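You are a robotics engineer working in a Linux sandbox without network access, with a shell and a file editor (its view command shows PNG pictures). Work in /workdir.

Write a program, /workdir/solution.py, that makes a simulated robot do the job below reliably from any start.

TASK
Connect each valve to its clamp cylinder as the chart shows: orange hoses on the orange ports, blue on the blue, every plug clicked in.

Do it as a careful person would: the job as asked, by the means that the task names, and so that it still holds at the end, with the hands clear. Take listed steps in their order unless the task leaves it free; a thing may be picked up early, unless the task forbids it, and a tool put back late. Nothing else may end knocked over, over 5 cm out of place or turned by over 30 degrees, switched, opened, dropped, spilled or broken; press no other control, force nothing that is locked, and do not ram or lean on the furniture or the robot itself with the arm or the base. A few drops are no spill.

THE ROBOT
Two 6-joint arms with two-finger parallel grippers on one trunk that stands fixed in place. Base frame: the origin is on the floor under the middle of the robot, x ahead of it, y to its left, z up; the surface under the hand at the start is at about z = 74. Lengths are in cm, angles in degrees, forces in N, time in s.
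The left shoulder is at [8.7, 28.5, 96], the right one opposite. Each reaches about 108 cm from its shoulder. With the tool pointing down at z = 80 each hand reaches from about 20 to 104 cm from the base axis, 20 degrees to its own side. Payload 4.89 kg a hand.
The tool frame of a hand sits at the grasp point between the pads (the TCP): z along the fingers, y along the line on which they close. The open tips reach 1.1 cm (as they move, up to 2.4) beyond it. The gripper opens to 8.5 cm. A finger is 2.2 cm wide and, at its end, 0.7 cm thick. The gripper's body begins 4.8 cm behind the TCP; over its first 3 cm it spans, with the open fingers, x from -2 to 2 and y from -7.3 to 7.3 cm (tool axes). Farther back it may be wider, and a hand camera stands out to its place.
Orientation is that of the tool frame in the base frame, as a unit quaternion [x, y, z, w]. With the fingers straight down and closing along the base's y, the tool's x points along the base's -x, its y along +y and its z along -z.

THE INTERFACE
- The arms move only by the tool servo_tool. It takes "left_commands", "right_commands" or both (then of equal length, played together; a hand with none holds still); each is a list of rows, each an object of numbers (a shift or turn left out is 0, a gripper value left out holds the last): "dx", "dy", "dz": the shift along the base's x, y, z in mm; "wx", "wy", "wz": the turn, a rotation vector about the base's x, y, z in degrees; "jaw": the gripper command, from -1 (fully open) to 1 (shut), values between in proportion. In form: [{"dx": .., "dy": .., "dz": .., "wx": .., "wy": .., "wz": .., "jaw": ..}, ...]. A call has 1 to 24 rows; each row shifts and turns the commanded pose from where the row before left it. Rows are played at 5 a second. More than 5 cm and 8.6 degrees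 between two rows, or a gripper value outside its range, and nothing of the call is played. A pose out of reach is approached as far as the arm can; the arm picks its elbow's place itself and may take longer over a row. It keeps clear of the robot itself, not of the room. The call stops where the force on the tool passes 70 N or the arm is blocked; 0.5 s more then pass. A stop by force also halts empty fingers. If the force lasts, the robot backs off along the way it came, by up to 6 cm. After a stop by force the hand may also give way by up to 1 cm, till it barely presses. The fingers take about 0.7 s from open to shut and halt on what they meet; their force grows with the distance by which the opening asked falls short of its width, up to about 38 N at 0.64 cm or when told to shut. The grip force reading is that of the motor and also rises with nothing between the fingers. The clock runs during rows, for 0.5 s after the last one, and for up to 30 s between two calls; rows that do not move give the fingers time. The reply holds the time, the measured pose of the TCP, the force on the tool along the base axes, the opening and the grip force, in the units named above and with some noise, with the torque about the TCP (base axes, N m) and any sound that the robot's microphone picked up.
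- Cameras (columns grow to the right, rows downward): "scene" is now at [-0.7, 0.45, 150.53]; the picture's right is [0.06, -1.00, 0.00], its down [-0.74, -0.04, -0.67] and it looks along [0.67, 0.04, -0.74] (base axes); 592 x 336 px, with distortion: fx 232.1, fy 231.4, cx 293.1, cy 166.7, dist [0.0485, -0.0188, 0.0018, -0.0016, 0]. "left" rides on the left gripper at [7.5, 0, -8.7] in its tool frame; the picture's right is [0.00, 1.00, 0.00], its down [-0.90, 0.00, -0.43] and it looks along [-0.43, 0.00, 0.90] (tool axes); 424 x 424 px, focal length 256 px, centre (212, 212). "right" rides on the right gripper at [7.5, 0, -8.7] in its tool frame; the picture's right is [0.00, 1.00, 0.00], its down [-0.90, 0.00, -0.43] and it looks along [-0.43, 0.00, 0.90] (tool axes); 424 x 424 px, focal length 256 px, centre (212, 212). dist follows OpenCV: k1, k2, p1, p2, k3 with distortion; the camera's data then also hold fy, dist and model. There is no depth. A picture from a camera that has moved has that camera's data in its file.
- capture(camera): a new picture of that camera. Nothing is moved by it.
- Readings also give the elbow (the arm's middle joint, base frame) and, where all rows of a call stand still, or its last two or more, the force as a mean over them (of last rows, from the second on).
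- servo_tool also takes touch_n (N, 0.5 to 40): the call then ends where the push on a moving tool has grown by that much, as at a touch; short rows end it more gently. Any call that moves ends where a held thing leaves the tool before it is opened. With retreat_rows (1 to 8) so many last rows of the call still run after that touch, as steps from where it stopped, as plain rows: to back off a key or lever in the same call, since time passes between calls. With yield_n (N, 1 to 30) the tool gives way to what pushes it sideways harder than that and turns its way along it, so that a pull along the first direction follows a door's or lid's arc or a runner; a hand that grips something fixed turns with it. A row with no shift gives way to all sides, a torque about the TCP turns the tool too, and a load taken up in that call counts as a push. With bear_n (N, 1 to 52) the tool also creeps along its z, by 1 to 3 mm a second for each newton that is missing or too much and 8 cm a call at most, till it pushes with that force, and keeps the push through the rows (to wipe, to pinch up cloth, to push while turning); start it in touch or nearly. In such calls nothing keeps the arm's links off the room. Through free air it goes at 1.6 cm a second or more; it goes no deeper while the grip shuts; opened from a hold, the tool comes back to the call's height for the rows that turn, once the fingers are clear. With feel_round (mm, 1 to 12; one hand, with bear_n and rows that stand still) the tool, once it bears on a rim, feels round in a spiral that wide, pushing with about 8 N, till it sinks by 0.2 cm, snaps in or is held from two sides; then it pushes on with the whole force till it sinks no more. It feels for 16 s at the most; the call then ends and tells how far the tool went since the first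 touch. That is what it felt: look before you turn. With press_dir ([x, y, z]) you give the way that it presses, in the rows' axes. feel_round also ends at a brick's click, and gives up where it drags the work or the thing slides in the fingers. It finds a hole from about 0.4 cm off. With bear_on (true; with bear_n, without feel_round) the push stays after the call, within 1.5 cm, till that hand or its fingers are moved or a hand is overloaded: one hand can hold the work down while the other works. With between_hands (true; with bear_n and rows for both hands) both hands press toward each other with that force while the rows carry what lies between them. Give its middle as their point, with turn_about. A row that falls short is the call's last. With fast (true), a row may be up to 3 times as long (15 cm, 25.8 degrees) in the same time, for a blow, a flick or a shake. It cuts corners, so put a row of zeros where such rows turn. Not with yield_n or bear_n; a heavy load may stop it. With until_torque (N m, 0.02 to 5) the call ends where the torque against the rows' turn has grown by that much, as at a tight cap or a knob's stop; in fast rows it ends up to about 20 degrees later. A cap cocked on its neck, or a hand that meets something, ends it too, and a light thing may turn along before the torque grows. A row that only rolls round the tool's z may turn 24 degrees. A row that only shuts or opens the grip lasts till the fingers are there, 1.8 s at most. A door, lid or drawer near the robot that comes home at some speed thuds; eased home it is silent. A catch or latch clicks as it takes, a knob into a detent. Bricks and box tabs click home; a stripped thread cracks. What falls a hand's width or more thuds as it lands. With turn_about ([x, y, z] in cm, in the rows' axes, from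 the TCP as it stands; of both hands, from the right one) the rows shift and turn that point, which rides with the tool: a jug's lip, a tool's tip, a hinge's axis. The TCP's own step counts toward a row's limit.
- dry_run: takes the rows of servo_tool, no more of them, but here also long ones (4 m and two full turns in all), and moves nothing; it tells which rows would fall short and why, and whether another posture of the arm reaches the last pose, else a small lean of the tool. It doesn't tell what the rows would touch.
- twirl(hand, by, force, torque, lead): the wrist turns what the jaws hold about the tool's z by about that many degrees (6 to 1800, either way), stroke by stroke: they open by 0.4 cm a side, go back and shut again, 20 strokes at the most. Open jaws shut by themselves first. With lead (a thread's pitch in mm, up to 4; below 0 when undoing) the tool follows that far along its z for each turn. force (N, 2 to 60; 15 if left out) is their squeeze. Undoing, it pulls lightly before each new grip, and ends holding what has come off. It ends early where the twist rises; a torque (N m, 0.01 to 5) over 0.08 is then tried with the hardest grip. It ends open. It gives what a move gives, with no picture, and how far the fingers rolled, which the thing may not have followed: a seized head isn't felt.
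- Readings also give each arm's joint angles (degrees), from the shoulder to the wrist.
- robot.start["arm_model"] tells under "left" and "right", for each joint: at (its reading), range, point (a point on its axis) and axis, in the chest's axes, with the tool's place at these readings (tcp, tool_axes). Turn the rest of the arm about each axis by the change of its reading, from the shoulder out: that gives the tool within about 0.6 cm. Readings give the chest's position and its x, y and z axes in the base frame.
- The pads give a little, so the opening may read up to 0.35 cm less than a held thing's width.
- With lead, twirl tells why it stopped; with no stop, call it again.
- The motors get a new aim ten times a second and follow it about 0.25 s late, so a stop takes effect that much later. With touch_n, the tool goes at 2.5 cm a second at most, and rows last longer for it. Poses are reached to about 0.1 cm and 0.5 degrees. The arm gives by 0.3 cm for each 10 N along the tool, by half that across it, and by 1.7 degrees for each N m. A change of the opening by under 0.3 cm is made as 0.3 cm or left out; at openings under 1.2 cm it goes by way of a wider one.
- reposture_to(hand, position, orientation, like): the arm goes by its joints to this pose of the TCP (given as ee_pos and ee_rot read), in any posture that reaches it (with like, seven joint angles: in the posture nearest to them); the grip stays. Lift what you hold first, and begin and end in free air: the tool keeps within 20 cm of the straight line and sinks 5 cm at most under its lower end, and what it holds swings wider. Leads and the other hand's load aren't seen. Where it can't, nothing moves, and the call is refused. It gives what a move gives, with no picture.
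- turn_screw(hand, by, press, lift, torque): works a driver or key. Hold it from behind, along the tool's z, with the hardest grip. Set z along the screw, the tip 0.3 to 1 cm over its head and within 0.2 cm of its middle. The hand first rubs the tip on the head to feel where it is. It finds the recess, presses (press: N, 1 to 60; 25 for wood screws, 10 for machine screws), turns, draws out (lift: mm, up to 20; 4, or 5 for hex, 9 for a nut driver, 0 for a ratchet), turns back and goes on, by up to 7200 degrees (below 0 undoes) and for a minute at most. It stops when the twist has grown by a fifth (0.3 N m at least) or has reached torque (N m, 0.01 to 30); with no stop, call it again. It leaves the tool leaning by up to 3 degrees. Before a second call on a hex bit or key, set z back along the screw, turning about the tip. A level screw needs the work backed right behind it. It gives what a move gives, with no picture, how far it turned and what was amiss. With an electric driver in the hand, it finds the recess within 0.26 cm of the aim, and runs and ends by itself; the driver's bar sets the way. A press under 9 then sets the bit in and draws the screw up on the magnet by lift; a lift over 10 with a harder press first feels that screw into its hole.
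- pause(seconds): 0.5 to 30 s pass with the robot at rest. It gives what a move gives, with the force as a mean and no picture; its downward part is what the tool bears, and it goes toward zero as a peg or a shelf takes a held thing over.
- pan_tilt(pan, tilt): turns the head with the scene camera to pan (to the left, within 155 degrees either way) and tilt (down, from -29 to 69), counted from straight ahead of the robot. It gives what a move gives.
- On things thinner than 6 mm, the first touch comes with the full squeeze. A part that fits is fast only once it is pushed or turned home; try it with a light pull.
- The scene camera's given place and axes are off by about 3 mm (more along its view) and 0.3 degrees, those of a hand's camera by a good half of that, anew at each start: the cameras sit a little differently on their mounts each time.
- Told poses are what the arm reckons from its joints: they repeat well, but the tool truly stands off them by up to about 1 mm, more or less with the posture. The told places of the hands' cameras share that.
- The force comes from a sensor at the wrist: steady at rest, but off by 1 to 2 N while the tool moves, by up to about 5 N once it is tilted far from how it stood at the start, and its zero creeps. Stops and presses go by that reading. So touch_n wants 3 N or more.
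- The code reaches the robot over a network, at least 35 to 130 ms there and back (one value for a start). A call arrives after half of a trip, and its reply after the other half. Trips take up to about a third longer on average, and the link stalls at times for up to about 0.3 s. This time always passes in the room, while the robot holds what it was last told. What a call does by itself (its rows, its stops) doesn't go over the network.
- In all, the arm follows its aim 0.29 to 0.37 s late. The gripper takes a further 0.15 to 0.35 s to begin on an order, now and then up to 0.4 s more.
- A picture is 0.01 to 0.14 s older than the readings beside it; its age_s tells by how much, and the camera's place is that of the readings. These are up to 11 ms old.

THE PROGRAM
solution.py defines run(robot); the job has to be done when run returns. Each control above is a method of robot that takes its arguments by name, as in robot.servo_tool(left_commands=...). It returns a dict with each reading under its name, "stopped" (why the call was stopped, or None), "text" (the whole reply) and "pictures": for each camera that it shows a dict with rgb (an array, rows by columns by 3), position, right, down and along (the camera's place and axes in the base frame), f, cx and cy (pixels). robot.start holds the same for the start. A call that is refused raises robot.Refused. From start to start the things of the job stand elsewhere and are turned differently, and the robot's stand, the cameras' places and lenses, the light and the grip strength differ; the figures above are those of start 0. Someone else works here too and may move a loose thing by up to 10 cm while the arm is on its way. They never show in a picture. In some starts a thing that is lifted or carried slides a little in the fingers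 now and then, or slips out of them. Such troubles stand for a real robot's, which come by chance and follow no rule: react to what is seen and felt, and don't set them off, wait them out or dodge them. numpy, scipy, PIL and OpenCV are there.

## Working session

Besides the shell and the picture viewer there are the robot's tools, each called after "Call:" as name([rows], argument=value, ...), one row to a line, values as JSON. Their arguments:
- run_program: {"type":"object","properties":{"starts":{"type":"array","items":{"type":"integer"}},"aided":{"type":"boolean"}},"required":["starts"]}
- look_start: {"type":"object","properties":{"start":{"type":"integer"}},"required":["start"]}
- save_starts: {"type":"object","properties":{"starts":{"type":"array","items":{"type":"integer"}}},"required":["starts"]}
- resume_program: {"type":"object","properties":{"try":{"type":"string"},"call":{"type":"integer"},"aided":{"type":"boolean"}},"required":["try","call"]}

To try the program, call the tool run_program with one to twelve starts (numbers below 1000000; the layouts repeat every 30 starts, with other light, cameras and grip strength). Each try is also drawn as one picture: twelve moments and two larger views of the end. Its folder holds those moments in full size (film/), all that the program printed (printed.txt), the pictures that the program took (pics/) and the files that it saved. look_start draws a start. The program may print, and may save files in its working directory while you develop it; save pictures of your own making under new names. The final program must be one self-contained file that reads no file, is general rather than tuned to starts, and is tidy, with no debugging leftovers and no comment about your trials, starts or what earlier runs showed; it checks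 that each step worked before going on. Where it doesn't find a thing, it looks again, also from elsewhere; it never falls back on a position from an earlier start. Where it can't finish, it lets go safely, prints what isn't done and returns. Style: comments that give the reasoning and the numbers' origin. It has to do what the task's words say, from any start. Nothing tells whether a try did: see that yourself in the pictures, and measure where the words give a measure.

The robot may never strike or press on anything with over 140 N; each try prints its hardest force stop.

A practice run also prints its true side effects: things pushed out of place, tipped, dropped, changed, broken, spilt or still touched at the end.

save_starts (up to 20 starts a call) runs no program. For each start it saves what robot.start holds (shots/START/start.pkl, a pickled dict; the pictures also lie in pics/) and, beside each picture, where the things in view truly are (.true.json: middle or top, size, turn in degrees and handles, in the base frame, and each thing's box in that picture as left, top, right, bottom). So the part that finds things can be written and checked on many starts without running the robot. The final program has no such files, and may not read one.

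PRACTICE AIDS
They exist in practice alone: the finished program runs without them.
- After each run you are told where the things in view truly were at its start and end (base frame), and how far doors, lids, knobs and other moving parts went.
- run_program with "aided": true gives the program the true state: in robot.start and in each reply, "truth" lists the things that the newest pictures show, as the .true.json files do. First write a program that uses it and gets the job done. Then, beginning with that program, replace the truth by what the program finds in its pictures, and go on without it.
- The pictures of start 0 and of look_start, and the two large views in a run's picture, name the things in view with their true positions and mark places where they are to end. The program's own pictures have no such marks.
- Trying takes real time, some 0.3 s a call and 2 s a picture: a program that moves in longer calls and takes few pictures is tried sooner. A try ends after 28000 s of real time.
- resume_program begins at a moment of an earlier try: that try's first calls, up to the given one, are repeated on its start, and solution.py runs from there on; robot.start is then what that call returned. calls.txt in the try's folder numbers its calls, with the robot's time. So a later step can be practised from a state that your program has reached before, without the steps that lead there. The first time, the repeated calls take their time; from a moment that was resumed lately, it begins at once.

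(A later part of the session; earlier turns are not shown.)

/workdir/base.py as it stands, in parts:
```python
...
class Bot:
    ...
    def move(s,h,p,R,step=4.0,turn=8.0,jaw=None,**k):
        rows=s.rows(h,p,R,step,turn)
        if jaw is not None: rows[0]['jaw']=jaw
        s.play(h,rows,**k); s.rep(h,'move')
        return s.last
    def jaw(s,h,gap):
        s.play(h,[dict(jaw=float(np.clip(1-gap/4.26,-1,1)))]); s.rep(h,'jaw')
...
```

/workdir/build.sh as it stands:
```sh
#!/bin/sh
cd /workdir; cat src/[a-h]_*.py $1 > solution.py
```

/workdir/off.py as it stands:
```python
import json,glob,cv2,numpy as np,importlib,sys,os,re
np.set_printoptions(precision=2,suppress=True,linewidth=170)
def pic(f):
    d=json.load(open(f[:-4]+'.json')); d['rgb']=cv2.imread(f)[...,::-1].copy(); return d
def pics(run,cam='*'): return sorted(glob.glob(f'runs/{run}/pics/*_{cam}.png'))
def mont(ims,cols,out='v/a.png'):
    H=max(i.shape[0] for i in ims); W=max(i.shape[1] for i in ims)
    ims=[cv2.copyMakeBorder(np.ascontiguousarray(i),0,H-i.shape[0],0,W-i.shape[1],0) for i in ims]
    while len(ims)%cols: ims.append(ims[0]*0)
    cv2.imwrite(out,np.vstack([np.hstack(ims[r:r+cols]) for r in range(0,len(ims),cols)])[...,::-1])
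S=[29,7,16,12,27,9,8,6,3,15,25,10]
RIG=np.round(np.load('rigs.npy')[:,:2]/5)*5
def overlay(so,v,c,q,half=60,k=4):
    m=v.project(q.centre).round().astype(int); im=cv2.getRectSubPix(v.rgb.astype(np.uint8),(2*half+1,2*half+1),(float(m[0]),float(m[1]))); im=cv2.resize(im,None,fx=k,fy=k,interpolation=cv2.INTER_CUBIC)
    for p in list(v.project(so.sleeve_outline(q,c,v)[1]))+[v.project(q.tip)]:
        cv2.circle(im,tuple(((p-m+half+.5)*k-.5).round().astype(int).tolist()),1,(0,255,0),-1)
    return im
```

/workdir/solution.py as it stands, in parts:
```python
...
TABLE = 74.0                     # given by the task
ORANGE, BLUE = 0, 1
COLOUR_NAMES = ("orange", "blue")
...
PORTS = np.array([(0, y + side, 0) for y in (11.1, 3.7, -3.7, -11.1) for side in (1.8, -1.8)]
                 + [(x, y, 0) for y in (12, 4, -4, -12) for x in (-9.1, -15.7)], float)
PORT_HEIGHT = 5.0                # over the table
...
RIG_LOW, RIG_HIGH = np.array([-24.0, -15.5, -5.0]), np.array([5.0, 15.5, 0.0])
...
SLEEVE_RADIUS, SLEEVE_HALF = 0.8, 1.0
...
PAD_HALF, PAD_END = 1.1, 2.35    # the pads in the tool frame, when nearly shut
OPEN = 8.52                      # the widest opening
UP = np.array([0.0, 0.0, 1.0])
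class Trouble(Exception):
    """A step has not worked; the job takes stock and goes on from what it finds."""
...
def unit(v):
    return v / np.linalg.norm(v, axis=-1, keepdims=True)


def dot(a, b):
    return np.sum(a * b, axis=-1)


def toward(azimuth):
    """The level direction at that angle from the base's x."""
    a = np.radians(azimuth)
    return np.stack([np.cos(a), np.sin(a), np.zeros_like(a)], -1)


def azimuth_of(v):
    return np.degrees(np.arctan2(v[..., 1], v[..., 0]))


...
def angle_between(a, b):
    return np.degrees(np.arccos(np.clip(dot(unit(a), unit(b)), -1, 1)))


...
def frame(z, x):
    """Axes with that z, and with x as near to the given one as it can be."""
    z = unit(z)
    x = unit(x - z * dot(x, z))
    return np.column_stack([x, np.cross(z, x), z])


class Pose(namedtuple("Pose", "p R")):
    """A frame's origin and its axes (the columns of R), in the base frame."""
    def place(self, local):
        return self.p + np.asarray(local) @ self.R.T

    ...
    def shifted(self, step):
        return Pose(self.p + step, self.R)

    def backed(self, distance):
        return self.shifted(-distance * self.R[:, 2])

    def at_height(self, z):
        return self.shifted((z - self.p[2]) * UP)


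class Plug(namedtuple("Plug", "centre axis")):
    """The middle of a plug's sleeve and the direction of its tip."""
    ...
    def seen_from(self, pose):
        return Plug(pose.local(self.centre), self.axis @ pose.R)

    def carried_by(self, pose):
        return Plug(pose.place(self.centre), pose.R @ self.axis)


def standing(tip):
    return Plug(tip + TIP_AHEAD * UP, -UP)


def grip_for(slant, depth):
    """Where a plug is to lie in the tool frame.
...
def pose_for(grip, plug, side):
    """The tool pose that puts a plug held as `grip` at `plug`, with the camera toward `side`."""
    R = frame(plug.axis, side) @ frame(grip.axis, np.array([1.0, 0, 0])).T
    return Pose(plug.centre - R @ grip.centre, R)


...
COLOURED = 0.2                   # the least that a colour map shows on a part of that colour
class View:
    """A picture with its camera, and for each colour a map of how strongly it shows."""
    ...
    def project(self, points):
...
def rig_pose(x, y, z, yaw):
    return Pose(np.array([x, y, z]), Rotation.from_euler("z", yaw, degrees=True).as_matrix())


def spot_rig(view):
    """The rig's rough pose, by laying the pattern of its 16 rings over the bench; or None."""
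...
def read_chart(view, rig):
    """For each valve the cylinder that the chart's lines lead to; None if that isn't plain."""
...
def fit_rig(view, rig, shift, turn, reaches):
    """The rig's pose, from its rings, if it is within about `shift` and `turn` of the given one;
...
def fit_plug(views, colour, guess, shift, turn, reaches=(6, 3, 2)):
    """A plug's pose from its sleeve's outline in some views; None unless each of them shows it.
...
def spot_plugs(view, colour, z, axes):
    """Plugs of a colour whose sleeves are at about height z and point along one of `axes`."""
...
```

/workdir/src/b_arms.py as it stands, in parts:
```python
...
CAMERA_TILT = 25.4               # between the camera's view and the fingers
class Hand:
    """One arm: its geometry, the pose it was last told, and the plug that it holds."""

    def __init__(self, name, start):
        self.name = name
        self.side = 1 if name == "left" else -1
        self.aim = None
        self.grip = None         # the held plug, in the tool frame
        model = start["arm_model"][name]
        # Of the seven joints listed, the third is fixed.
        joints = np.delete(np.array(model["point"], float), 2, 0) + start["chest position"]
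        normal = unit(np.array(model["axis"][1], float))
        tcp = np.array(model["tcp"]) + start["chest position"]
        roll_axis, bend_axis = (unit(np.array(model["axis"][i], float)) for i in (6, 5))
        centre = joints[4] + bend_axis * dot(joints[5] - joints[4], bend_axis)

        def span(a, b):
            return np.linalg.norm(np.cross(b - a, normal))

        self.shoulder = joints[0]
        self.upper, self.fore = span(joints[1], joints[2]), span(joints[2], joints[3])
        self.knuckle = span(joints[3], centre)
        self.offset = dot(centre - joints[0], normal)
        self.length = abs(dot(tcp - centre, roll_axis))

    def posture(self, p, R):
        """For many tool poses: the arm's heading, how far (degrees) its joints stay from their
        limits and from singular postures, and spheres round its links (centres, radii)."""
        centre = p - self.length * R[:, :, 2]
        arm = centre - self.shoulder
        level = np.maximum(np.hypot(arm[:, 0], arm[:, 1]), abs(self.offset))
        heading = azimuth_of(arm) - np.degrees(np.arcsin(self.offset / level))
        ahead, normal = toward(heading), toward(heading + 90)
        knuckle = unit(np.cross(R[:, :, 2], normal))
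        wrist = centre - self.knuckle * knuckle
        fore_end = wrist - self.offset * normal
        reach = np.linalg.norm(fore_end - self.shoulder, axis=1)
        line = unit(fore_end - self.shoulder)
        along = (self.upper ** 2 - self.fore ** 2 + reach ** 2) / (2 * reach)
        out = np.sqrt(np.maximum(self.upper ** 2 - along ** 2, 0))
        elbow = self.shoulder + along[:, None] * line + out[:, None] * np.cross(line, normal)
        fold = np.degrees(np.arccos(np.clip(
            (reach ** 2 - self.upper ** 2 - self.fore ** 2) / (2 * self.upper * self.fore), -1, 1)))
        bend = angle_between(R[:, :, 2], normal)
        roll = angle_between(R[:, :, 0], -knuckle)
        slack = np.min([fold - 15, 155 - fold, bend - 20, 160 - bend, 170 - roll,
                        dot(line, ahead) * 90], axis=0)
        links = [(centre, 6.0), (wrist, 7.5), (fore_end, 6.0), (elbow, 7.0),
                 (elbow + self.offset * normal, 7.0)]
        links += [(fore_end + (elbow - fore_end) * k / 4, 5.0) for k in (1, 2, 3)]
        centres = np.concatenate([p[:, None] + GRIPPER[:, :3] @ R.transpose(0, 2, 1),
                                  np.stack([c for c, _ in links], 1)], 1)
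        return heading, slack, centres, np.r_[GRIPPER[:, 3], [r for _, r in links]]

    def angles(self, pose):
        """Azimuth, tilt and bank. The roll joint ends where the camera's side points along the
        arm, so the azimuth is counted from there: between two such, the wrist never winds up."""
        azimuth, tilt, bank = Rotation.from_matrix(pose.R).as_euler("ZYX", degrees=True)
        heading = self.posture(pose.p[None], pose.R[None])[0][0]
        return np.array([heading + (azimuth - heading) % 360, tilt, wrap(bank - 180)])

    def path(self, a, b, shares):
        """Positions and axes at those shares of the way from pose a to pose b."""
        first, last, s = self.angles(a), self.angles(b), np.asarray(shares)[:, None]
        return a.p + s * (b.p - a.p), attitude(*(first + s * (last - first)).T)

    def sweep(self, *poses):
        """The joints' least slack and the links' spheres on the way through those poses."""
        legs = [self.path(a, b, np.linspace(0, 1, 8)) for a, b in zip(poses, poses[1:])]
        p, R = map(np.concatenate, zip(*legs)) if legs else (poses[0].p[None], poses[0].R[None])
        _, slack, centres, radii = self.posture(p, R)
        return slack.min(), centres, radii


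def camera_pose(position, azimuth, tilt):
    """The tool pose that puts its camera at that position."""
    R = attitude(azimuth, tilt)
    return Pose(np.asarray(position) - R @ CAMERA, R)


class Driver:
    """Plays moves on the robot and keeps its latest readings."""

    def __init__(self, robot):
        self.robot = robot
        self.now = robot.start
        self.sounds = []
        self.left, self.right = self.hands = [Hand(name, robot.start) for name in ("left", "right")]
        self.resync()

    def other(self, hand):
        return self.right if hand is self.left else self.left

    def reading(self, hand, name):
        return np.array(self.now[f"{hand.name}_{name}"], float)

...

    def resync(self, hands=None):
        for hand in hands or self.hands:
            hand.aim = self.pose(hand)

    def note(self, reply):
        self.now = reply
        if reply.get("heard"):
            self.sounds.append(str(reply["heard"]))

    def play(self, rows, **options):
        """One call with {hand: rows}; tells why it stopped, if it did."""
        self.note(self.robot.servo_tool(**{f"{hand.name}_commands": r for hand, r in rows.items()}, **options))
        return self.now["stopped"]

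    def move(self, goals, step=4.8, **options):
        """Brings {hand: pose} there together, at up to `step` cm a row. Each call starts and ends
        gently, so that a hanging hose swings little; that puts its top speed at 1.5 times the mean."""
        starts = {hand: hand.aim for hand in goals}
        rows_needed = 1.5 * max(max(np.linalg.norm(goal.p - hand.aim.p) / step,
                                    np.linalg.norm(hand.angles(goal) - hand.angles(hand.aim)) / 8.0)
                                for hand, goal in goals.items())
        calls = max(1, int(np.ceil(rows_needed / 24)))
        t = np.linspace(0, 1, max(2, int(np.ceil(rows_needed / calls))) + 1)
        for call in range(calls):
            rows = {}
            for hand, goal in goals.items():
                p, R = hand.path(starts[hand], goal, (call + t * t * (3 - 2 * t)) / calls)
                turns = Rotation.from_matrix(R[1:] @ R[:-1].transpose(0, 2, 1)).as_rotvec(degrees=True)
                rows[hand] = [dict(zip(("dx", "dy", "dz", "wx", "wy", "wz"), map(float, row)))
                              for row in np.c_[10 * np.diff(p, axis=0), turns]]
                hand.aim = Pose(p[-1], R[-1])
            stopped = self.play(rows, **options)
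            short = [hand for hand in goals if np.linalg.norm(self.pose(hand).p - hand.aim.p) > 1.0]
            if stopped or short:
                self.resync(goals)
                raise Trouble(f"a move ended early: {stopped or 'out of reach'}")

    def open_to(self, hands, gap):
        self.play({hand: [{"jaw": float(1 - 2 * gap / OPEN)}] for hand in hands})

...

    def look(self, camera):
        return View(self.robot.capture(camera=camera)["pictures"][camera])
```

View /workdir/v/a.png

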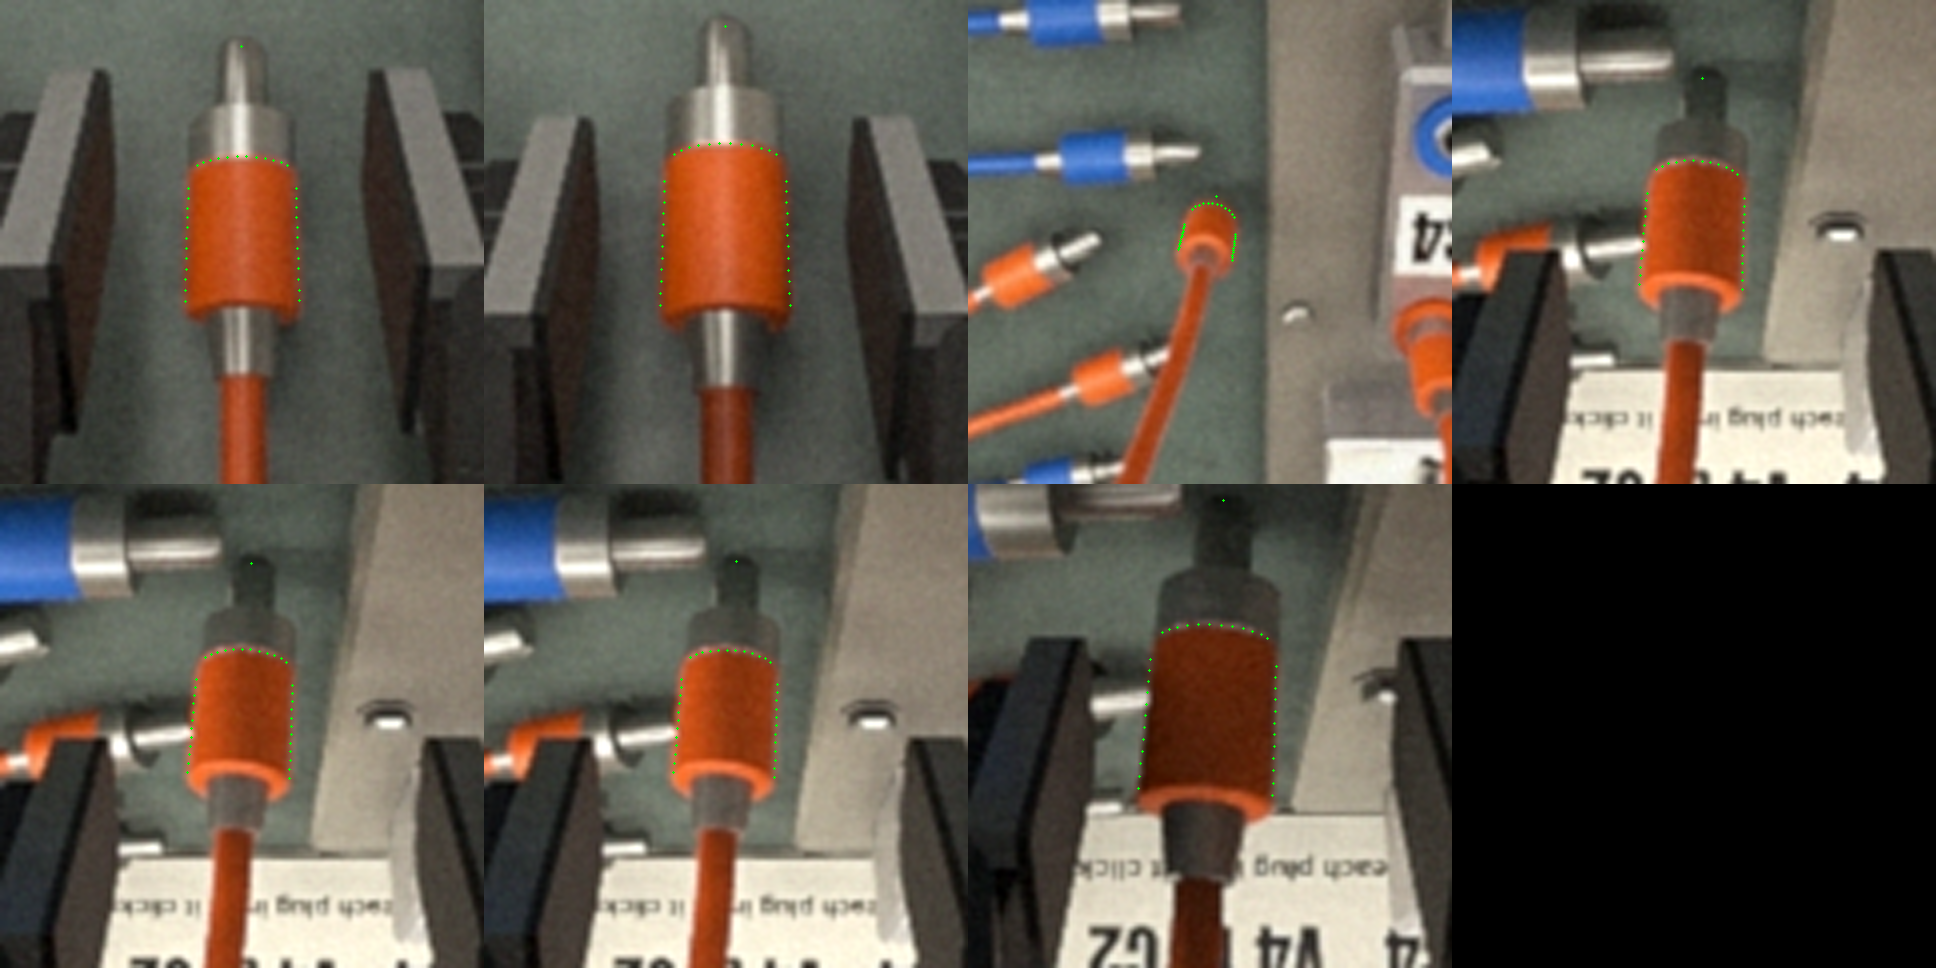

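```bash
cd /workdir && python3 - <<'E'
s=open('src/b_arms.py').read()
s=s.replace('''"""One arm: its geometry, the pose it was last told, and the plug that it holds."""''','''"""One arm: its geometry, its camera's correction, and the plug that it holds."""''')
s=s.replace('''        self.aim = None
''','''        self.lens_shift = 0.0    # how far along its view the camera truly sits ahead of its told place
''')
s=s.replace("(wrist, 7.5)","(wrist, 8.5)")
s=s.replace('''        self.resync()

    def other''','''
    def other''')
s=s.replace('''    def resync(self, hands=None):
        for hand in hands or self.hands:
            hand.aim = self.pose(hand)

''','')
a=s.index('    def move(self'); b=s.index('    def open_to')
s=s[:a]+'''    def move(self, goals, step=4.8, **options):
        """Brings {hand: pose} there together, at up to `step` cm a row. Each call starts and ends
        gently, so that a hanging hose swings little; that puts its top speed at 1.5 times the mean."""
        starts = {hand: self.pose(hand) for hand in goals}
        rows_needed = 1.5 * max(max(np.linalg.norm(goal.p - starts[hand].p) / step,
                                    np.linalg.norm(hand.angles(goal) - hand.angles(starts[hand])) / 8.0)
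                                for hand, goal in goals.items())
        calls = max(1, int(np.ceil(rows_needed / 24)))
        t = np.linspace(0, 1, max(2, int(np.ceil(rows_needed / calls))) + 1)
        for call in range(calls):
            rows, ends = {}, {}
            for hand, goal in goals.items():
                p, R = hand.path(starts[hand], goal, (call + t * t * (3 - 2 * t)) / calls)
                turns = Rotation.from_matrix(R[1:] @ R[:-1].transpose(0, 2, 1)).as_rotvec(degrees=True)
                rows[hand] = [dict(zip(("dx", "dy", "dz", "wx", "wy", "wz"), map(float, row)))
                              for row in np.c_[10 * np.diff(p, axis=0), turns]]
                ends[hand] = p[-1]
            stopped = self.play(rows, **options)
            short = max(np.linalg.norm(self.pose(hand).p - end) for hand, end in ends.items())
            if stopped or short > 1.0:
                raise Trouble(f"a move ended early: {stopped or 'out of reach'}")

'''+s[b:]
s=s.replace('''    def look(self, camera):
        return View(self.robot.capture(camera=camera)["pictures"][camera])
''','''    def picture(self, camera):
        return View(self.robot.capture(camera=camera)["pictures"][camera])

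    def look(self, hand):
        view = self.picture(hand.name)
        view.position += hand.lens_shift * view.axes[2]
        return view
''')
open('src/b_arms.py','w').write(s)
E
cat > src/e_bench.py <<'E'
LEVEL_AXES = toward(np.arange(0, 360, 5.0))
HANGING_AXES = unit(np.array([(x, y, -1) for x, y in product(np.arange(-0.6, 0.61, 0.1), repeat=2)]))

# A plug on the bench. side: +1 if its hose bends off to the plug's right, else -1.
# whole: its hose shows unbroken up to the other plug, so nothing lies on it.
# covers: its hose touches one of the other colour. room: free width beside its axis.
Loose = namedtuple("Loose", "plug colour side whole covers room")


def survey_bench(view):
    """The plugs that lie in a view from above, and points on all the coloured things in it."""
    masks = [(shade > COLOURED).astype(np.uint8) for shade in view.colour]
    labels = [cv2.connectedComponents(mask)[1] for mask in masks]

    def on_bench(mask):
        rays = view.rays(np.argwhere(mask)[:, ::-1])
        return view.position + rays * (TABLE + 0.5 - view.position[2]) / rays[:, 2:]

    found = []
    for colour in (ORANGE, BLUE):
        for guess in spot_plugs(view, colour, TABLE + SLEEVE_RADIUS, LEVEL_AXES):
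            plug = fit_plug([view], colour, guess, (0.3, 0.3, 0.1), (6, 3), (3, 2))
            if plug is not None:
                stub = view.project(plug.centre - np.linspace(2.2, 3.2, 6)[:, None] * plug.axis)
                column, row = np.clip(np.round(stub).astype(int), 0, np.array(view.rgb.shape[1::-1]) - 1).T
                found.append((plug, colour, labels[colour][row, column].max()))
    clutter = on_bench(masks[0] | masks[1])
    loose = []
    for plug, colour, label in found:
        hose = (labels[colour] == label) & (label > 0)
        others = [other for other in found if other[0] is not plug]
        right = unit(np.cross(plug.axis, UP))
        # The bend tells the side; the other plug doesn't, as the legs may lie crossed.
        course = on_bench(hose) - plug.centre
        behind = -dot(course, plug.axis)
        bend = course[behind > 0.7 * behind.max(initial=0)]
        # The fingers come lower than a plug's top from 2.3 behind the sleeve's middle to 1.3 ahead.
        metal = [other.centre + ahead * other.axis + across * np.cross(other.axis, UP)
                 for other, _, _ in others for ahead, across in ((1.7, 0.8), (1.7, -0.8), (2.4, 0), (3.2, 0), (-1.4, 0))]
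        near = np.vstack([clutter] + metal) - plug.centre
        aside = np.abs(dot(near, right))[np.abs(dot(near, plug.axis) + 0.5) < 1.8]
        touching = cv2.dilate(hose.astype(np.uint8), np.ones((7, 7))) & masks[1 - colour]
        loose.append(Loose(plug, colour, 1 if dot(bend, right).sum() > 0 else -1,
                           label > 0 and any(other[1:] == (colour, label) for other in others),
                           bool(touching.any()), aside[aside > 1.15].min(initial=5.0)))
    return loose, clutter


E
cat > src/f_job.py <<'E'
# ---------------------------------------------------------------- the job
# The hoses go on from the left-most valve port to the right-most. The right hand plugs the valve's
# end and leans to the right, over ports that are still free; the left hand plugs the cylinder's end
# and leans toward the robot, where no hose runs. Azimuths from the rig's x, the best first:
PORT_LEANS = {"right": (270, 260, 250, 240, 230, 220), "left": (180, 170, 190, 160, 200, 150)}
ARCH_TOP = TABLE + 25            # a hose of 36 cm between two ports stands no higher
CARRY = TABLE + 18               # a plug's tip at this height lets the other hang clear of the rig
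STAND = TABLE + 4                # and at this height it stands the other on the bench
SPAN = 7.5                       # how far aside the other plug hangs
MARGIN = 1.0                     # kept round the spheres that stand for the arm


def box_distance(points, low, high):
    return np.linalg.norm(np.maximum(np.maximum(low - points, points - high), 0), axis=-1)


class Job(Driver):
    def __init__(self, robot):
        super().__init__(robot)
        self.rig = None
        self.links = None        # for each valve its cylinder
        self.seated = set()      # ports whose plug has clicked in
        self.clutter = {}        # for each place surveyed, points on the hoses that lay there

    # ------------------------------------------------------------ room to move
    def port(self, index):
        return self.rig.place(PORTS[index])

    def ports_of(self, valve_port):
        """The two ports of a hose, by the hand that serves them."""
        return {self.right: valve_port, self.left: 8 + 2 * self.links[valve_port // 2] + valve_port % 2}

    def clearance(self, centres, radii, arches):
        """How far spheres stay from bench, rig, chart and the hoses that are plugged in: from
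        their whole arches, or only from the stiff first few cm over the ports."""
        local = self.rig.local(centres)
        lean = Rotation.from_euler("y", 28, degrees=True).as_matrix()
        gaps = [centres[..., 2] - TABLE, box_distance(local, RIG_LOW, RIG_HIGH),
                box_distance((local - (8.5, 0, -PORT_HEIGHT)) @ lean, (0, -30, 0), (10, 30, 29))]
        gaps += [box_distance(local, PORTS[k] - (0.5, 0.5, 0), PORTS[k] + (0.5, 0.5, 5)) for k in self.seated]
        if arches and self.seated:
            ends = PORTS[list(self.seated)]
            gaps.append(box_distance(local, ends.min(0), np.r_[ends.max(0)[:2], ARCH_TOP - self.rig.p[2]]))
        return (np.min(gaps, 0) - radii).min()

    def can_go(self, routes, arches=True):
        """Whether {hand: poses} can be gone through; two routes are gone in step."""
        spheres = []
        for hand, poses in routes.items():
            slack, centres, radii = hand.sweep(*poses)
            if slack < 0 or self.clearance(centres, radii, arches) < MARGIN:
                return False
            spheres.append((centres, radii))
        if len(spheres) < 2:
            return True
        (a, ra), (b, rb) = spheres
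        return (np.linalg.norm(a[:, :, None] - b[:, None], axis=-1) - ra[:, None] - rb).min() > MARGIN

    def over(self, hand, x, y, height):
        """The hand with its camera looking straight down on that place of the rig's frame."""
        return camera_pose(self.rig.place((x, y, 0)) + (TABLE + height - self.rig.p[2]) * UP,
                           -90 * hand.side, -CAMERA_TILT)

    def home(self, hand):
        """Where a hand waits: over the hoses of its own side, all of them in its view."""
        return self.over(hand, -17, 41 * hand.side, 39)

    def go_home(self, hands):
        low = {hand: self.pose(hand).at_height(ARCH_TOP) for hand in hands if self.pose(hand).p[2] < ARCH_TOP - 3}
        if low:
            self.move(low)
        self.move({hand: self.home(hand) for hand in hands})

    @staticmethod
    def upright(hand, tip, lean, grip=None):
        return pose_for(grip or hand.grip, standing(tip), toward(lean))

    # ------------------------------------------------------------ rig and chart
    def find_rig(self):
        self.rig = spot_rig(View(self.robot.start["pictures"]["scene"]))
        for pan, tilt in ((0, 45), (20, 50), (-20, 50), (0, 60)):
            if self.rig is None:
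                self.move({hand: camera_pose((55, 55 * hand.side, 115), -90 * hand.side, -CAMERA_TILT)
                           for hand in self.hands})
                self.note(self.robot.pan_tilt(pan=pan, tilt=tilt))
                self.rig = spot_rig(self.picture("scene"))
        if self.rig is None:
            raise Trouble("the rig was not found")
        self.go_home(self.hands)
        found = [self.measure_rig(hand) for hand in (self.right, self.left)]
        self.rig = rig_pose(*np.mean([rig.p for rig in found], 0), np.mean([azimuth_of(rig.R[:, 0]) for rig in found]))

    def measure_rig(self, hand):
        """The rig's pose as a hand's camera sees it. That camera's told place is worst along its view;
        seen from straight above, the error shows as one of the ports' height, and is taken off."""
        for x, y, height in ((-12, 7, 31), (-16, 12, 34), (-8, 12, 28)):
            self.move({hand: self.over(hand, x, y * hand.side, height)})
            view = self.look(hand)
            rough = spot_rig(view)
            if rough is not None:
                rig, seen = fit_rig(view, rough, 0.5, 1.0, (5, 3, 2))
                if np.sum(seen > 0.6) >= 8:
                    hand.lens_shift += rig.p[2] - TABLE - PORT_HEIGHT
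                    if hand is self.right:
                        self.go_home([hand])
                    return rig.at_height(TABLE + PORT_HEIGHT)
        raise Trouble("the rig's ports could not be made out")

    def find_links(self):
        for spot in ((-20, 0, 24), (-26, 7, 26), (-26, -7, 26), (-16, 0, 22)):
            # The camera looks level, so that the chart lies in the half of the picture that has no fingers.
            self.move({self.left: camera_pose(self.rig.place(spot), azimuth_of(self.rig.R[:, 0]) + 180, 62)})
            self.links = read_chart(self.look(self.left), self.rig)
            if self.links is not None:
                print("The chart shows", ", ".join(f"V{v + 1} to C{c + 1}" for v, c in enumerate(self.links)))
                return self.go_home([self.left])
        raise Trouble("the chart could not be read")

    # ------------------------------------------------------------ taking a plug
    def take(self, hand, colour, guess, aim, side, way_in, opening):
        """Measures a plug and grips it as near as can be to `aim`, with the camera toward `side`.
        The hand comes in along `way_in` (tool frame)."""
        def ready(plug):
            pose = pose_for(aim, plug, side)
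            return Pose(pose.place(way_in), pose.R)

        # Two pictures from 7 cm apart, without a turn between them, give its distance and its lean.
        front = ready(guess)
        away = np.sign(dot(front.R[:, 1], front.p - self.pose(self.other(hand)).p)) * front.R[:, 1]
        self.move({hand: front.shifted(7 * away + UP)}, jaw=opening)
        views = [self.look(hand)]
        plug = self.plug_near(views[0], colour, guess, 3.0)
        self.move({hand: ready(plug)})
        views.append(self.look(hand))
        plug = self.plug_near(views[1], colour, plug, 1.5)
        plug = fit_plug(views, colour, plug, 0.5, 15, (8, 4, 2, 2))
        if plug is None:
            raise Trouble("the plug did not lie still")
        pose = pose_for(aim, plug, side)
        # The pads' lowest corner keeps 0.1 over the bench, whose height is known better than the plug's.
        lowest = pose.place([(x * PAD_HALF, y * opening / 2, PAD_END) for x, y in product((1, -1), repeat=2)])[:, 2].min()
        pose = pose.shifted(max(0, TABLE + 0.1 - lowest) * UP)
        self.move({hand: Pose(pose.place(0.6 * np.array(way_in)), pose.R)})
        self.move({hand: pose}, step=0.6, touch_n=10)
        grip = plug.seen_from(self.pose(hand))
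        self.open_to([hand], 0)
        if not self.holds(hand):
            raise Trouble("the fingers shut on no plug")
        # The pads bring the plug into their middle plane and leave it as it was within that plane.
        hand.grip = Plug(grip.centre * (1, 0, 1), unit(grip.axis * (1, 0, 1)))

    def holds(self, hand):
        return abs(self.reading(hand, "finger_gap") - 2 * SLEEVE_RADIUS) < 0.3

    @staticmethod
    def plug_near(view, colour, guess, within):
        """The plug that a view shows about where it is guessed to be."""
        axes = LEVEL_AXES if guess.axis[2] > -0.5 else HANGING_AXES
        spotted = spot_plugs(view, colour, guess.centre[2], axes[angle_between(axes, guess.axis) < 40])
        for plug in sorted(spotted, key=lambda plug: np.linalg.norm(plug.centre - guess.centre)):
            plug = fit_plug([view], colour, plug, (0.5, 0.5, 0.1), (8, 3) if axes is LEVEL_AXES else 8)
            if plug is not None and np.linalg.norm(plug.centre - guess.centre) < within:
                return plug
        raise Trouble("the plug is not where it was")

    # ------------------------------------------------------------ from the bench
    def survey(self):
        loose = []
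        for hand in self.hands:
            found, self.clutter[hand.name] = survey_bench(self.look(hand))
            loose += found
        return loose

    def way_out(self, hand, grip, plug):
        """Poses that lift a lying plug, turn it tip down well away from the rig, and bring it to the front."""
        x, y, _ = self.rig.local(plug.tip)
        flank = np.sign(y) * max(abs(y), 32) if x > -32 else y
        tip, front = (self.rig.place((along, flank, CARRY - self.rig.p[2])) for along in (np.clip(x, -34, -8), -34))
        lean = azimuth_of(plug.axis)
        lifted = pose_for(grip, plug, UP).shifted(7 * UP - 3 * plug.axis)
        return [lifted, self.upright(hand, tip, lean, grip), self.upright(hand, front, 180, grip)]

    def choose(self, loose, colour, ports):
        """The best plug to start a hose with, the hand to take it, and how."""
        options = []
        for item, hand, slant in product(loose, self.hands, (36, 42, 48)):
            if item.colour == colour:
                twist = min(abs(layout.twist) for layout in self.layouts(hand, item.side, ports))
                cost = (4 * (not item.whole) - item.covers + 4 * max(0, 2.4 - item.room) + (twist / 200) ** 2
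                        + (slant - 36) / 12 + 2 * (hand.side * self.rig.local(item.plug.centre)[1] < 0))
                options.append((cost, len(options), item, hand, slant))
        for _, _, item, hand, slant in sorted(options):
            # A plug's axis is 0.8 over the bench and the pads' corner 0.1.
            grip = grip_for(slant, SLEEVE_RADIUS - 0.1)
            pose = pose_for(grip, item.plug, UP)
            route = [self.home(hand), pose.shifted(12 * UP), pose] + self.way_out(hand, grip, item.plug)
            if self.can_go({hand: route, self.other(hand): [self.home(self.other(hand))]}):
                return item, hand, grip
        return None

    def pick(self, colour, ports):
        """Takes a hose of that colour by one plug; gives the hand and the side to which the hose bends."""
        choice = self.choose(self.survey(), colour, ports)
        if choice is None:
            raise Trouble(f"no {COLOUR_NAMES[colour]} hose can be taken")
        item, hand, grip = choice
        pose = pose_for(grip, item.plug, UP)
        # A finger is 0.7 thick and has to come down between this plug and what lies beside it.
        opening = np.clip(2 * (item.room - 0.9), 2.2, 3.2)
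        self.take(hand, colour, item.plug, grip, UP, 4 * UP @ pose.R, opening)
        for pose in self.way_out(hand, hand.grip, hand.grip.carried_by(self.pose(hand))):
            self.move({hand: pose})
        return hand, item.side

    # ------------------------------------------------------------ from hand to hand
    def layouts(self, holder, side, ports):
        """Ways to hand the free plug over: the holder's lean, the free plug's bearing from the held
        one, the taker's lean, and how far the hose will be twisted once it is on its ports."""
        last_bearing = azimuth_of(self.port(ports[self.left]) - self.port(ports[self.right])) % 360
        last_leans = PORT_LEANS["left"][0] + PORT_LEANS["right"][0]
        for across, turn in product((180, 135, 90, 45, 0), (0, 90, -90, 45, -45)):
            # `across` leads from the right hand's plug to the left hand's.
            bearing = across if holder is self.right else across + 180
            leans = {holder: (bearing + 90 * side) % 360, self.other(holder): (bearing + turn) % 360}
            if 180 <= leans[self.right] <= 315 and 45 <= leans[self.left] <= 180:
                twist = last_leans - sum(leans.values()) - 2 * (last_bearing - across)
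                yield Layout(leans[holder], bearing, leans[self.other(holder)], twist)

    def free_spots(self):
        """Places on the bench before the rig to stand a plug on, the best first."""
        hoses = cKDTree(np.vstack(list(self.clutter.values()) + [self.rig.p])[:, :2])
        spots = [(x, y, -PORT_HEIGHT) for x in (-33, -37, -41) for y in (0, 5, -5, 10, -10)]
        return sorted((self.rig.place(spot) for spot in spots), key=lambda spot: (
            0.1 * np.linalg.norm(spot - self.rig.place((-33, 0, -PORT_HEIGHT))) - min(hoses.query(spot[:2])[0], 10)))

    def plan_hand_over(self, holder, side, ports):
        taker = self.other(holder)
        for layout in sorted(self.layouts(holder, side, ports), key=lambda layout: abs(layout.twist)):
            for spot in self.free_spots():
                held = self.upright(holder, spot - (SPAN + 2) * toward(layout.bearing) + (STAND - TABLE) * UP,
                                    layout.holder_lean)
                taking = self.upright(taker, spot, layout.taker_lean, STANDING_GRIP)
                if self.can_go({holder: [held], taker: [taking.backed(6), taking]}):
                    return layout, held
        raise Trouble("there is no room to hand the hose over")

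    def hand_over(self, holder, side, colour, ports):
        """Stands the free plug on the bench, which stops its swing, and takes it with the other hand."""
        taker = self.other(holder)
        for _ in range(3):
            layout, held = self.plan_hand_over(holder, side, ports)
            above = held.shifted(2 * toward(layout.bearing) + (CARRY - STAND) * UP)
            self.move({holder: above})
            self.move({holder: above.shifted((STAND - CARRY) * UP)}, step=2.0)
            self.move({holder: held}, step=1.0)
            tip = holder.grip.carried_by(self.pose(holder)).tip
            plug = self.plug_near(self.look(holder), colour, standing(tip + (TABLE - tip[2]) * UP), 14)
            if dot(plug.centre - tip, toward(layout.bearing)) > 0:
                self.take(taker, colour, plug, STANDING_GRIP, toward(layout.taker_lean), (0, 0, -5), 4.0)
                return
            side = -side
            self.move({holder: above})
        raise Trouble("the free plug would not stand where it was needed")

    # ------------------------------------------------------------ onto the ports
    def plan_ports(self, ports, height):
        """Poses that hold both plugs that high over their ports."""
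        yaw = azimuth_of(self.rig.R[:, 0])
        choices = [[self.upright(hand, self.port(ports[hand]) + height * UP, yaw + lean)
                    for lean in PORT_LEANS[hand.name]] for hand in self.hands]
        for picks in sorted(product(*(range(len(poses)) for poses in choices)), key=sum):
            poses = {hand: options[k] for hand, options, k in zip(self.hands, choices, picks)}
            if self.can_go({hand: [pose, pose.shifted(-4 * UP)] for hand, pose in poses.items()}, arches=False):
                return poses
        raise Trouble("the ports are out of reach")

    def bring_to_ports(self, ports):
        crossing = (ARCH_TOP + 2 if self.seated else CARRY) - self.rig.p[2]
        high, low = self.plan_ports(ports, crossing), self.plan_ports(ports, 2.5)
        self.move({hand: self.pose(hand).shifted((self.rig.p[2] + crossing - hand.grip.carried_by(self.pose(hand)).tip[2]) * UP)
                   for hand in self.hands})
        self.move(high)
        self.move(low, step=2.5)

    def depth(self, hand, port):
        return port[2] - hand.grip.carried_by(self.pose(hand)).tip[2]

    def clicked(self):
        clicks, self.sounds = [s for s in self.sounds if "snap" in s or "click" in s], []
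        return bool(clicks)

    def plug_in(self, hand, index):
        """Pushes the held plug into a port, from just above it, till it clicks."""
        view = self.look(hand)
        rig, seen = fit_rig(view, self.rig, 0.2, 0.05, (5, 3, 2))
        port = rig.place(PORTS[index]) if seen[index] > 0.3 else self.port(index)
        start = self.upright(hand, port + 0.4 * UP, hand.angles(self.pose(hand))[0])
        self.move({hand: start}, step=1.0)
        self.sounds = []
        self.play({hand: [{"dz": -2.0}] * 8}, touch_n=8)
        if self.depth(hand, port) < 0.4:
            self.play({hand: [{}] * 10}, bear_n=30, press_dir=[0, 0, -1], feel_round=4)
        else:
            self.play({hand: [{"dz": -1.5}] * 16}, touch_n=30)
        if not self.clicked():
            tip = (self.pose(hand).R @ hand.grip.tip).tolist()
            rows = [{axis: turn} for axis in ("wx", "wy") for turn in (1.5, 1.5, -1.5, -1.5, -1.5, -1.5, 1.5, 1.5)]
            self.play({hand: rows}, bear_n=30, press_dir=[0, 0, -1], turn_about=tip)
            if not self.clicked():
                raise Trouble("the plug did not click in")
        self.seated.add(index)

    def let_go(self):
        self.open_to(self.hands, 3.0)
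        for hand in self.hands:
            hand.grip = None
        self.move({hand: self.pose(hand).backed(4) for hand in self.hands}, step=1.5)
        self.move({hand: self.pose(hand).backed((ARCH_TOP + 3 - self.pose(hand).p[2]) / -self.pose(hand).R[2, 2])
                   for hand in self.hands}, step=3.0)
        self.move({hand: self.home(hand) for hand in self.hands}, jaw=OPEN)

    def connect(self, valve_port):
        colour, ports = valve_port % 2, self.ports_of(valve_port)
        holder, side = self.pick(colour, ports)
        self.hand_over(holder, side, colour, ports)
        self.bring_to_ports(ports)
        for hand in self.hands:
            self.plug_in(hand, ports[hand])
        self.let_go()


Layout = namedtuple("Layout", "holder_lean bearing taker_lean twist")
STANDING_GRIP = grip_for(40, 1.25)


def run(robot):
    job = Job(robot)
    job.find_rig()
    job.find_links()
    for valve_port in range(8):
        job.connect(valve_port)
E
python3 - <<'E'
s=open('/workdir/src/b_arms.py').read()
s=s.replace("def move(self, goals, step=4.8, **options):","def move(self, goals, step=4.8, jaw=None, **options):")
s=s.replace('''                ends[hand] = p[-1]
''','''                if jaw is not None:
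                    rows[hand][0]["jaw"] = jaw_command(jaw)
                ends[hand] = p[-1]
''')
s=s.replace('''{"jaw": float(1 - 2 * gap / OPEN)}''','''{"jaw": jaw_command(gap)}''')
s=s.replace('''class Driver:''','''def jaw_command(gap):
    return float(1 - 2 * gap / OPEN)


class Driver:''')
open('/workdir/src/b_arms.py','w').write(s)
E
./build.sh; cat > t8.py <<'E'
from off import *
import pickle,time
from solution import *
class Fake:
    def __init__(s,k): s.start=pickle.load(open(f'shots/{k}/start.pkl','rb'))
for s in S:
    j=Job(Fake(s)); j.rig=rig_pose(*RIG[s],79,0); j.links=(2,0,3,1); loose=[]
    for h in j.hands:
        f,j.clutter[h.name]=survey_bench(View(pic(pics(f'013_start{s}',h.name)[1]))); loose+=f
    print(s,RIG[s],''.join('w' if l.whole else '-' for l in loose),''.join('c' if l.covers else '-' for l in loose),min(l.room for l in loose).round(1))
    out=[];t=time.time()
    for l in loose:
        c=j.choose([l],l.colour,j.ports_of(l.colour)); out.append('X' if c is None else c[1].name[0]+str(int(round(np.degrees(np.arcsin(c[2].axis[0]))))))
    print('   ',*out); out=[]
    for k in range(8):
        ports=j.ports_of(k); o=''
        for h in j.hands:
            for side in(1,-1):
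                h.grip=grip_for(36,.7)
                try: L,held=j.plan_hand_over(h,side,ports); o+='%d/%d/%d:%d '%L
                except Trouble: o+='X '
        for g in (36,48):
          for h in j.hands: h.grip=grip_for(g,.7)
          for ht in((22 if k else 13),2.5):
            try: P=j.plan_ports(ports,ht); o+=' [%d %d]'%tuple(round(h.angles(P[h])[0]) for h in j.hands)
            except Trouble: o+=' [X]'
        if s in(7,12,27): print('     ',k,o)
        j.seated|=set(ports.values())
E
python3 -W ignore t8.py
```

```text
29 [85.  5.] wwwwww--wwww--- -c-c--cc------- 1.2
    l36 X l36 l36 l36 l36 l36 l36 r36 r36 r36 r36 X X X
7 [90. -0.] ww----ww----wwww ----------c-c-c- 1.2
    l36 l36 l36 l36 l36 l36 l36 l36 r36 r36 r36 r36 X r36 X r36
      0 90/360/270:-33 180/270/225:-258 270/180/90:-33 315/45/45:-303  [X] [X] [X] [X]
      1 90/360/270:9 180/270/225:-215 270/180/90:9 315/45/45:-260  [X] [180 270] [180 260] [X]
      2 45/315/315:71 180/270/225:-63 225/135/180:26 315/45/45:-108  [180 250] [180 270] [180 260] [X]
      3 45/315/315:65 180/270/225:-69 225/135/180:20 315/45/45:-114  [180 260] [180 270] [180 270] [X]
      4 90/360/270:-5 180/270/225:-230 270/180/90:-5 315/45/45:-275  [150 260] [180 270] [180 270] [X]
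      5 90/360/315:0 180/270/225:-179 270/180/135:0 315/45/45:-224  [180 270] [180 270] [180 270] [180 270]
      6 45/315/315:111 180/270/225:-23 225/135/180:66 315/45/45:-68  [180 270] [180 270] [180 270] [X]
      7 45/315/315:94 180/270/225:-40 225/135/180:49 315/45/45:-85  [180 270] [180 270] [180 270] [180 270]
16 [90.  0.] ----wwwwwwwwwwww cc----cc-------- 1.2
    l36 l36 l36 l36 l36 l36 l36 l36 r36 r36 r36 r36 X X r36 r36
12 [ 75. -10.] ww--ww--wwwwwwww cc----cc-------- 1.2
    l36 l36 X X l36 l36 l36 l36 X X X X X X X X
      0 90/360/270:-33 180/270/225:-258 270/180/90:-33 315/45/45:-303  [X] [X] [X] [X]
      1 90/360/270:9 180/270/225:-215 270/180/90:9 315/45/45:-260  [180 270] [180 270] [180 270] [X]
      2 45/315/315:71 180/270/225:-63 225/135/180:26 315/45/45:-108  [180 270] [180 270] [180 270] [X]
      3 45/315/315:65 180/270/225:-69 225/135/180:20 315/45/45:-114  [180 270] [180 270] [180 270] [X]
      4 90/360/270:-5 180/270/225:-230 270/180/90:-5 315/45/45:-275  [170 270] [170 270] [180 270] [X]
      5 90/360/315:0 180/270/225:-179 270/180/135:0 315/45/45:-224  [180 270] [180 270] [180 270] [180 270]
      6 45/315/315:111 180/270/225:-23 225/135/180:66 315/45/45:-68  [180 270] [180 270] [180 270] [X]
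      7 45/315/315:94 180/270/225:-40 225/135/180:49 315/45/45:-85  [180 270] [180 270] [180 270] [180 270]
27 [75. 10.] ww--wwwwww----ww ----------cccc-- 1.4
    X X X X l36 X X X r36 r36 r36 r36 r36 X r36 r36
      0 90/360/270:-33 180/270/225:-258 270/180/90:-33 315/45/45:-303  [X] [X] [X] [X]
      1 90/360/270:9 180/270/225:-215 270/180/90:9 315/45/45:-260  [180 270] [180 270] [180 270] [X]
      2 45/315/315:71 180/270/225:-63 225/135/180:26 315/45/45:-108  [180 270] [180 270] [180 270] [X]
      3 45/315/315:65 180/270/225:-69 225/135/180:20 315/45/45:-114  [180 270] [180 270] [180 270] [X]
      4 90/360/270:-5 180/270/225:-230 270/180/90:-5 315/45/45:-275  [180 270] [180 270] [180 270] [X]
      5 90/360/315:0 180/270/225:-179 270/180/135:0 315/45/45:-224  [180 270] [180 270] [180 270] [180 270]
      6 45/315/315:111 180/270/225:-23 225/135/180:66 315/45/45:-68  [180 270] [180 270] [180 270] [X]
      7 45/315/315:94 180/270/225:-40 225/135/180:49 315/45/45:-85  [180 270] [180 270] [180 270] [180 270]
9 [80. 10.] wwwwww----wwww-- ----------cc--cc 1.2
    X l36 l36 l36 l36 l36 l36 l36 r36 r36 r36 r36 r36 r36 r36 r36
8 [ 80. -10.] ww--ww----ww---- cc----cccc--cc-- 1.7
    l36 l36 l36 l36 l36 l36 l36 l36 r36 r36 r36 r36 r36 r36 r36 r36
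6 [80.  0.] -----wwwwwwwwww cc--c---------- 1.2
    l36 l36 l36 l36 l36 l36 l36 r36 r36 r36 r36 r36 X r36 r36
3 [75. -5.] ww--wwwwww----ww ----------c-c--- 1.2
    l36 l36 X l36 l36 l36 l36 l36 X X X X X X X X
15 [75. -5.] w-w---wwww--wwww ----------ccc-c- 1.2
    l36 X l36 X r36 r36 l36 l36 X X X X X X X X
25 [80. -0.] wwwwwwwwwwwwww-- --------cc----cc 1.2
    l36 l36 X X l36 l36 l36 l36 r36 r36 r36 r36 r36 r36 r36 r36
10 [75. -5.] wwwwwwwwww--ww-- ---------------- 1.7
    X l36 l36 l36 l36 l36 l36 l36 X r36 X X X X X X
```

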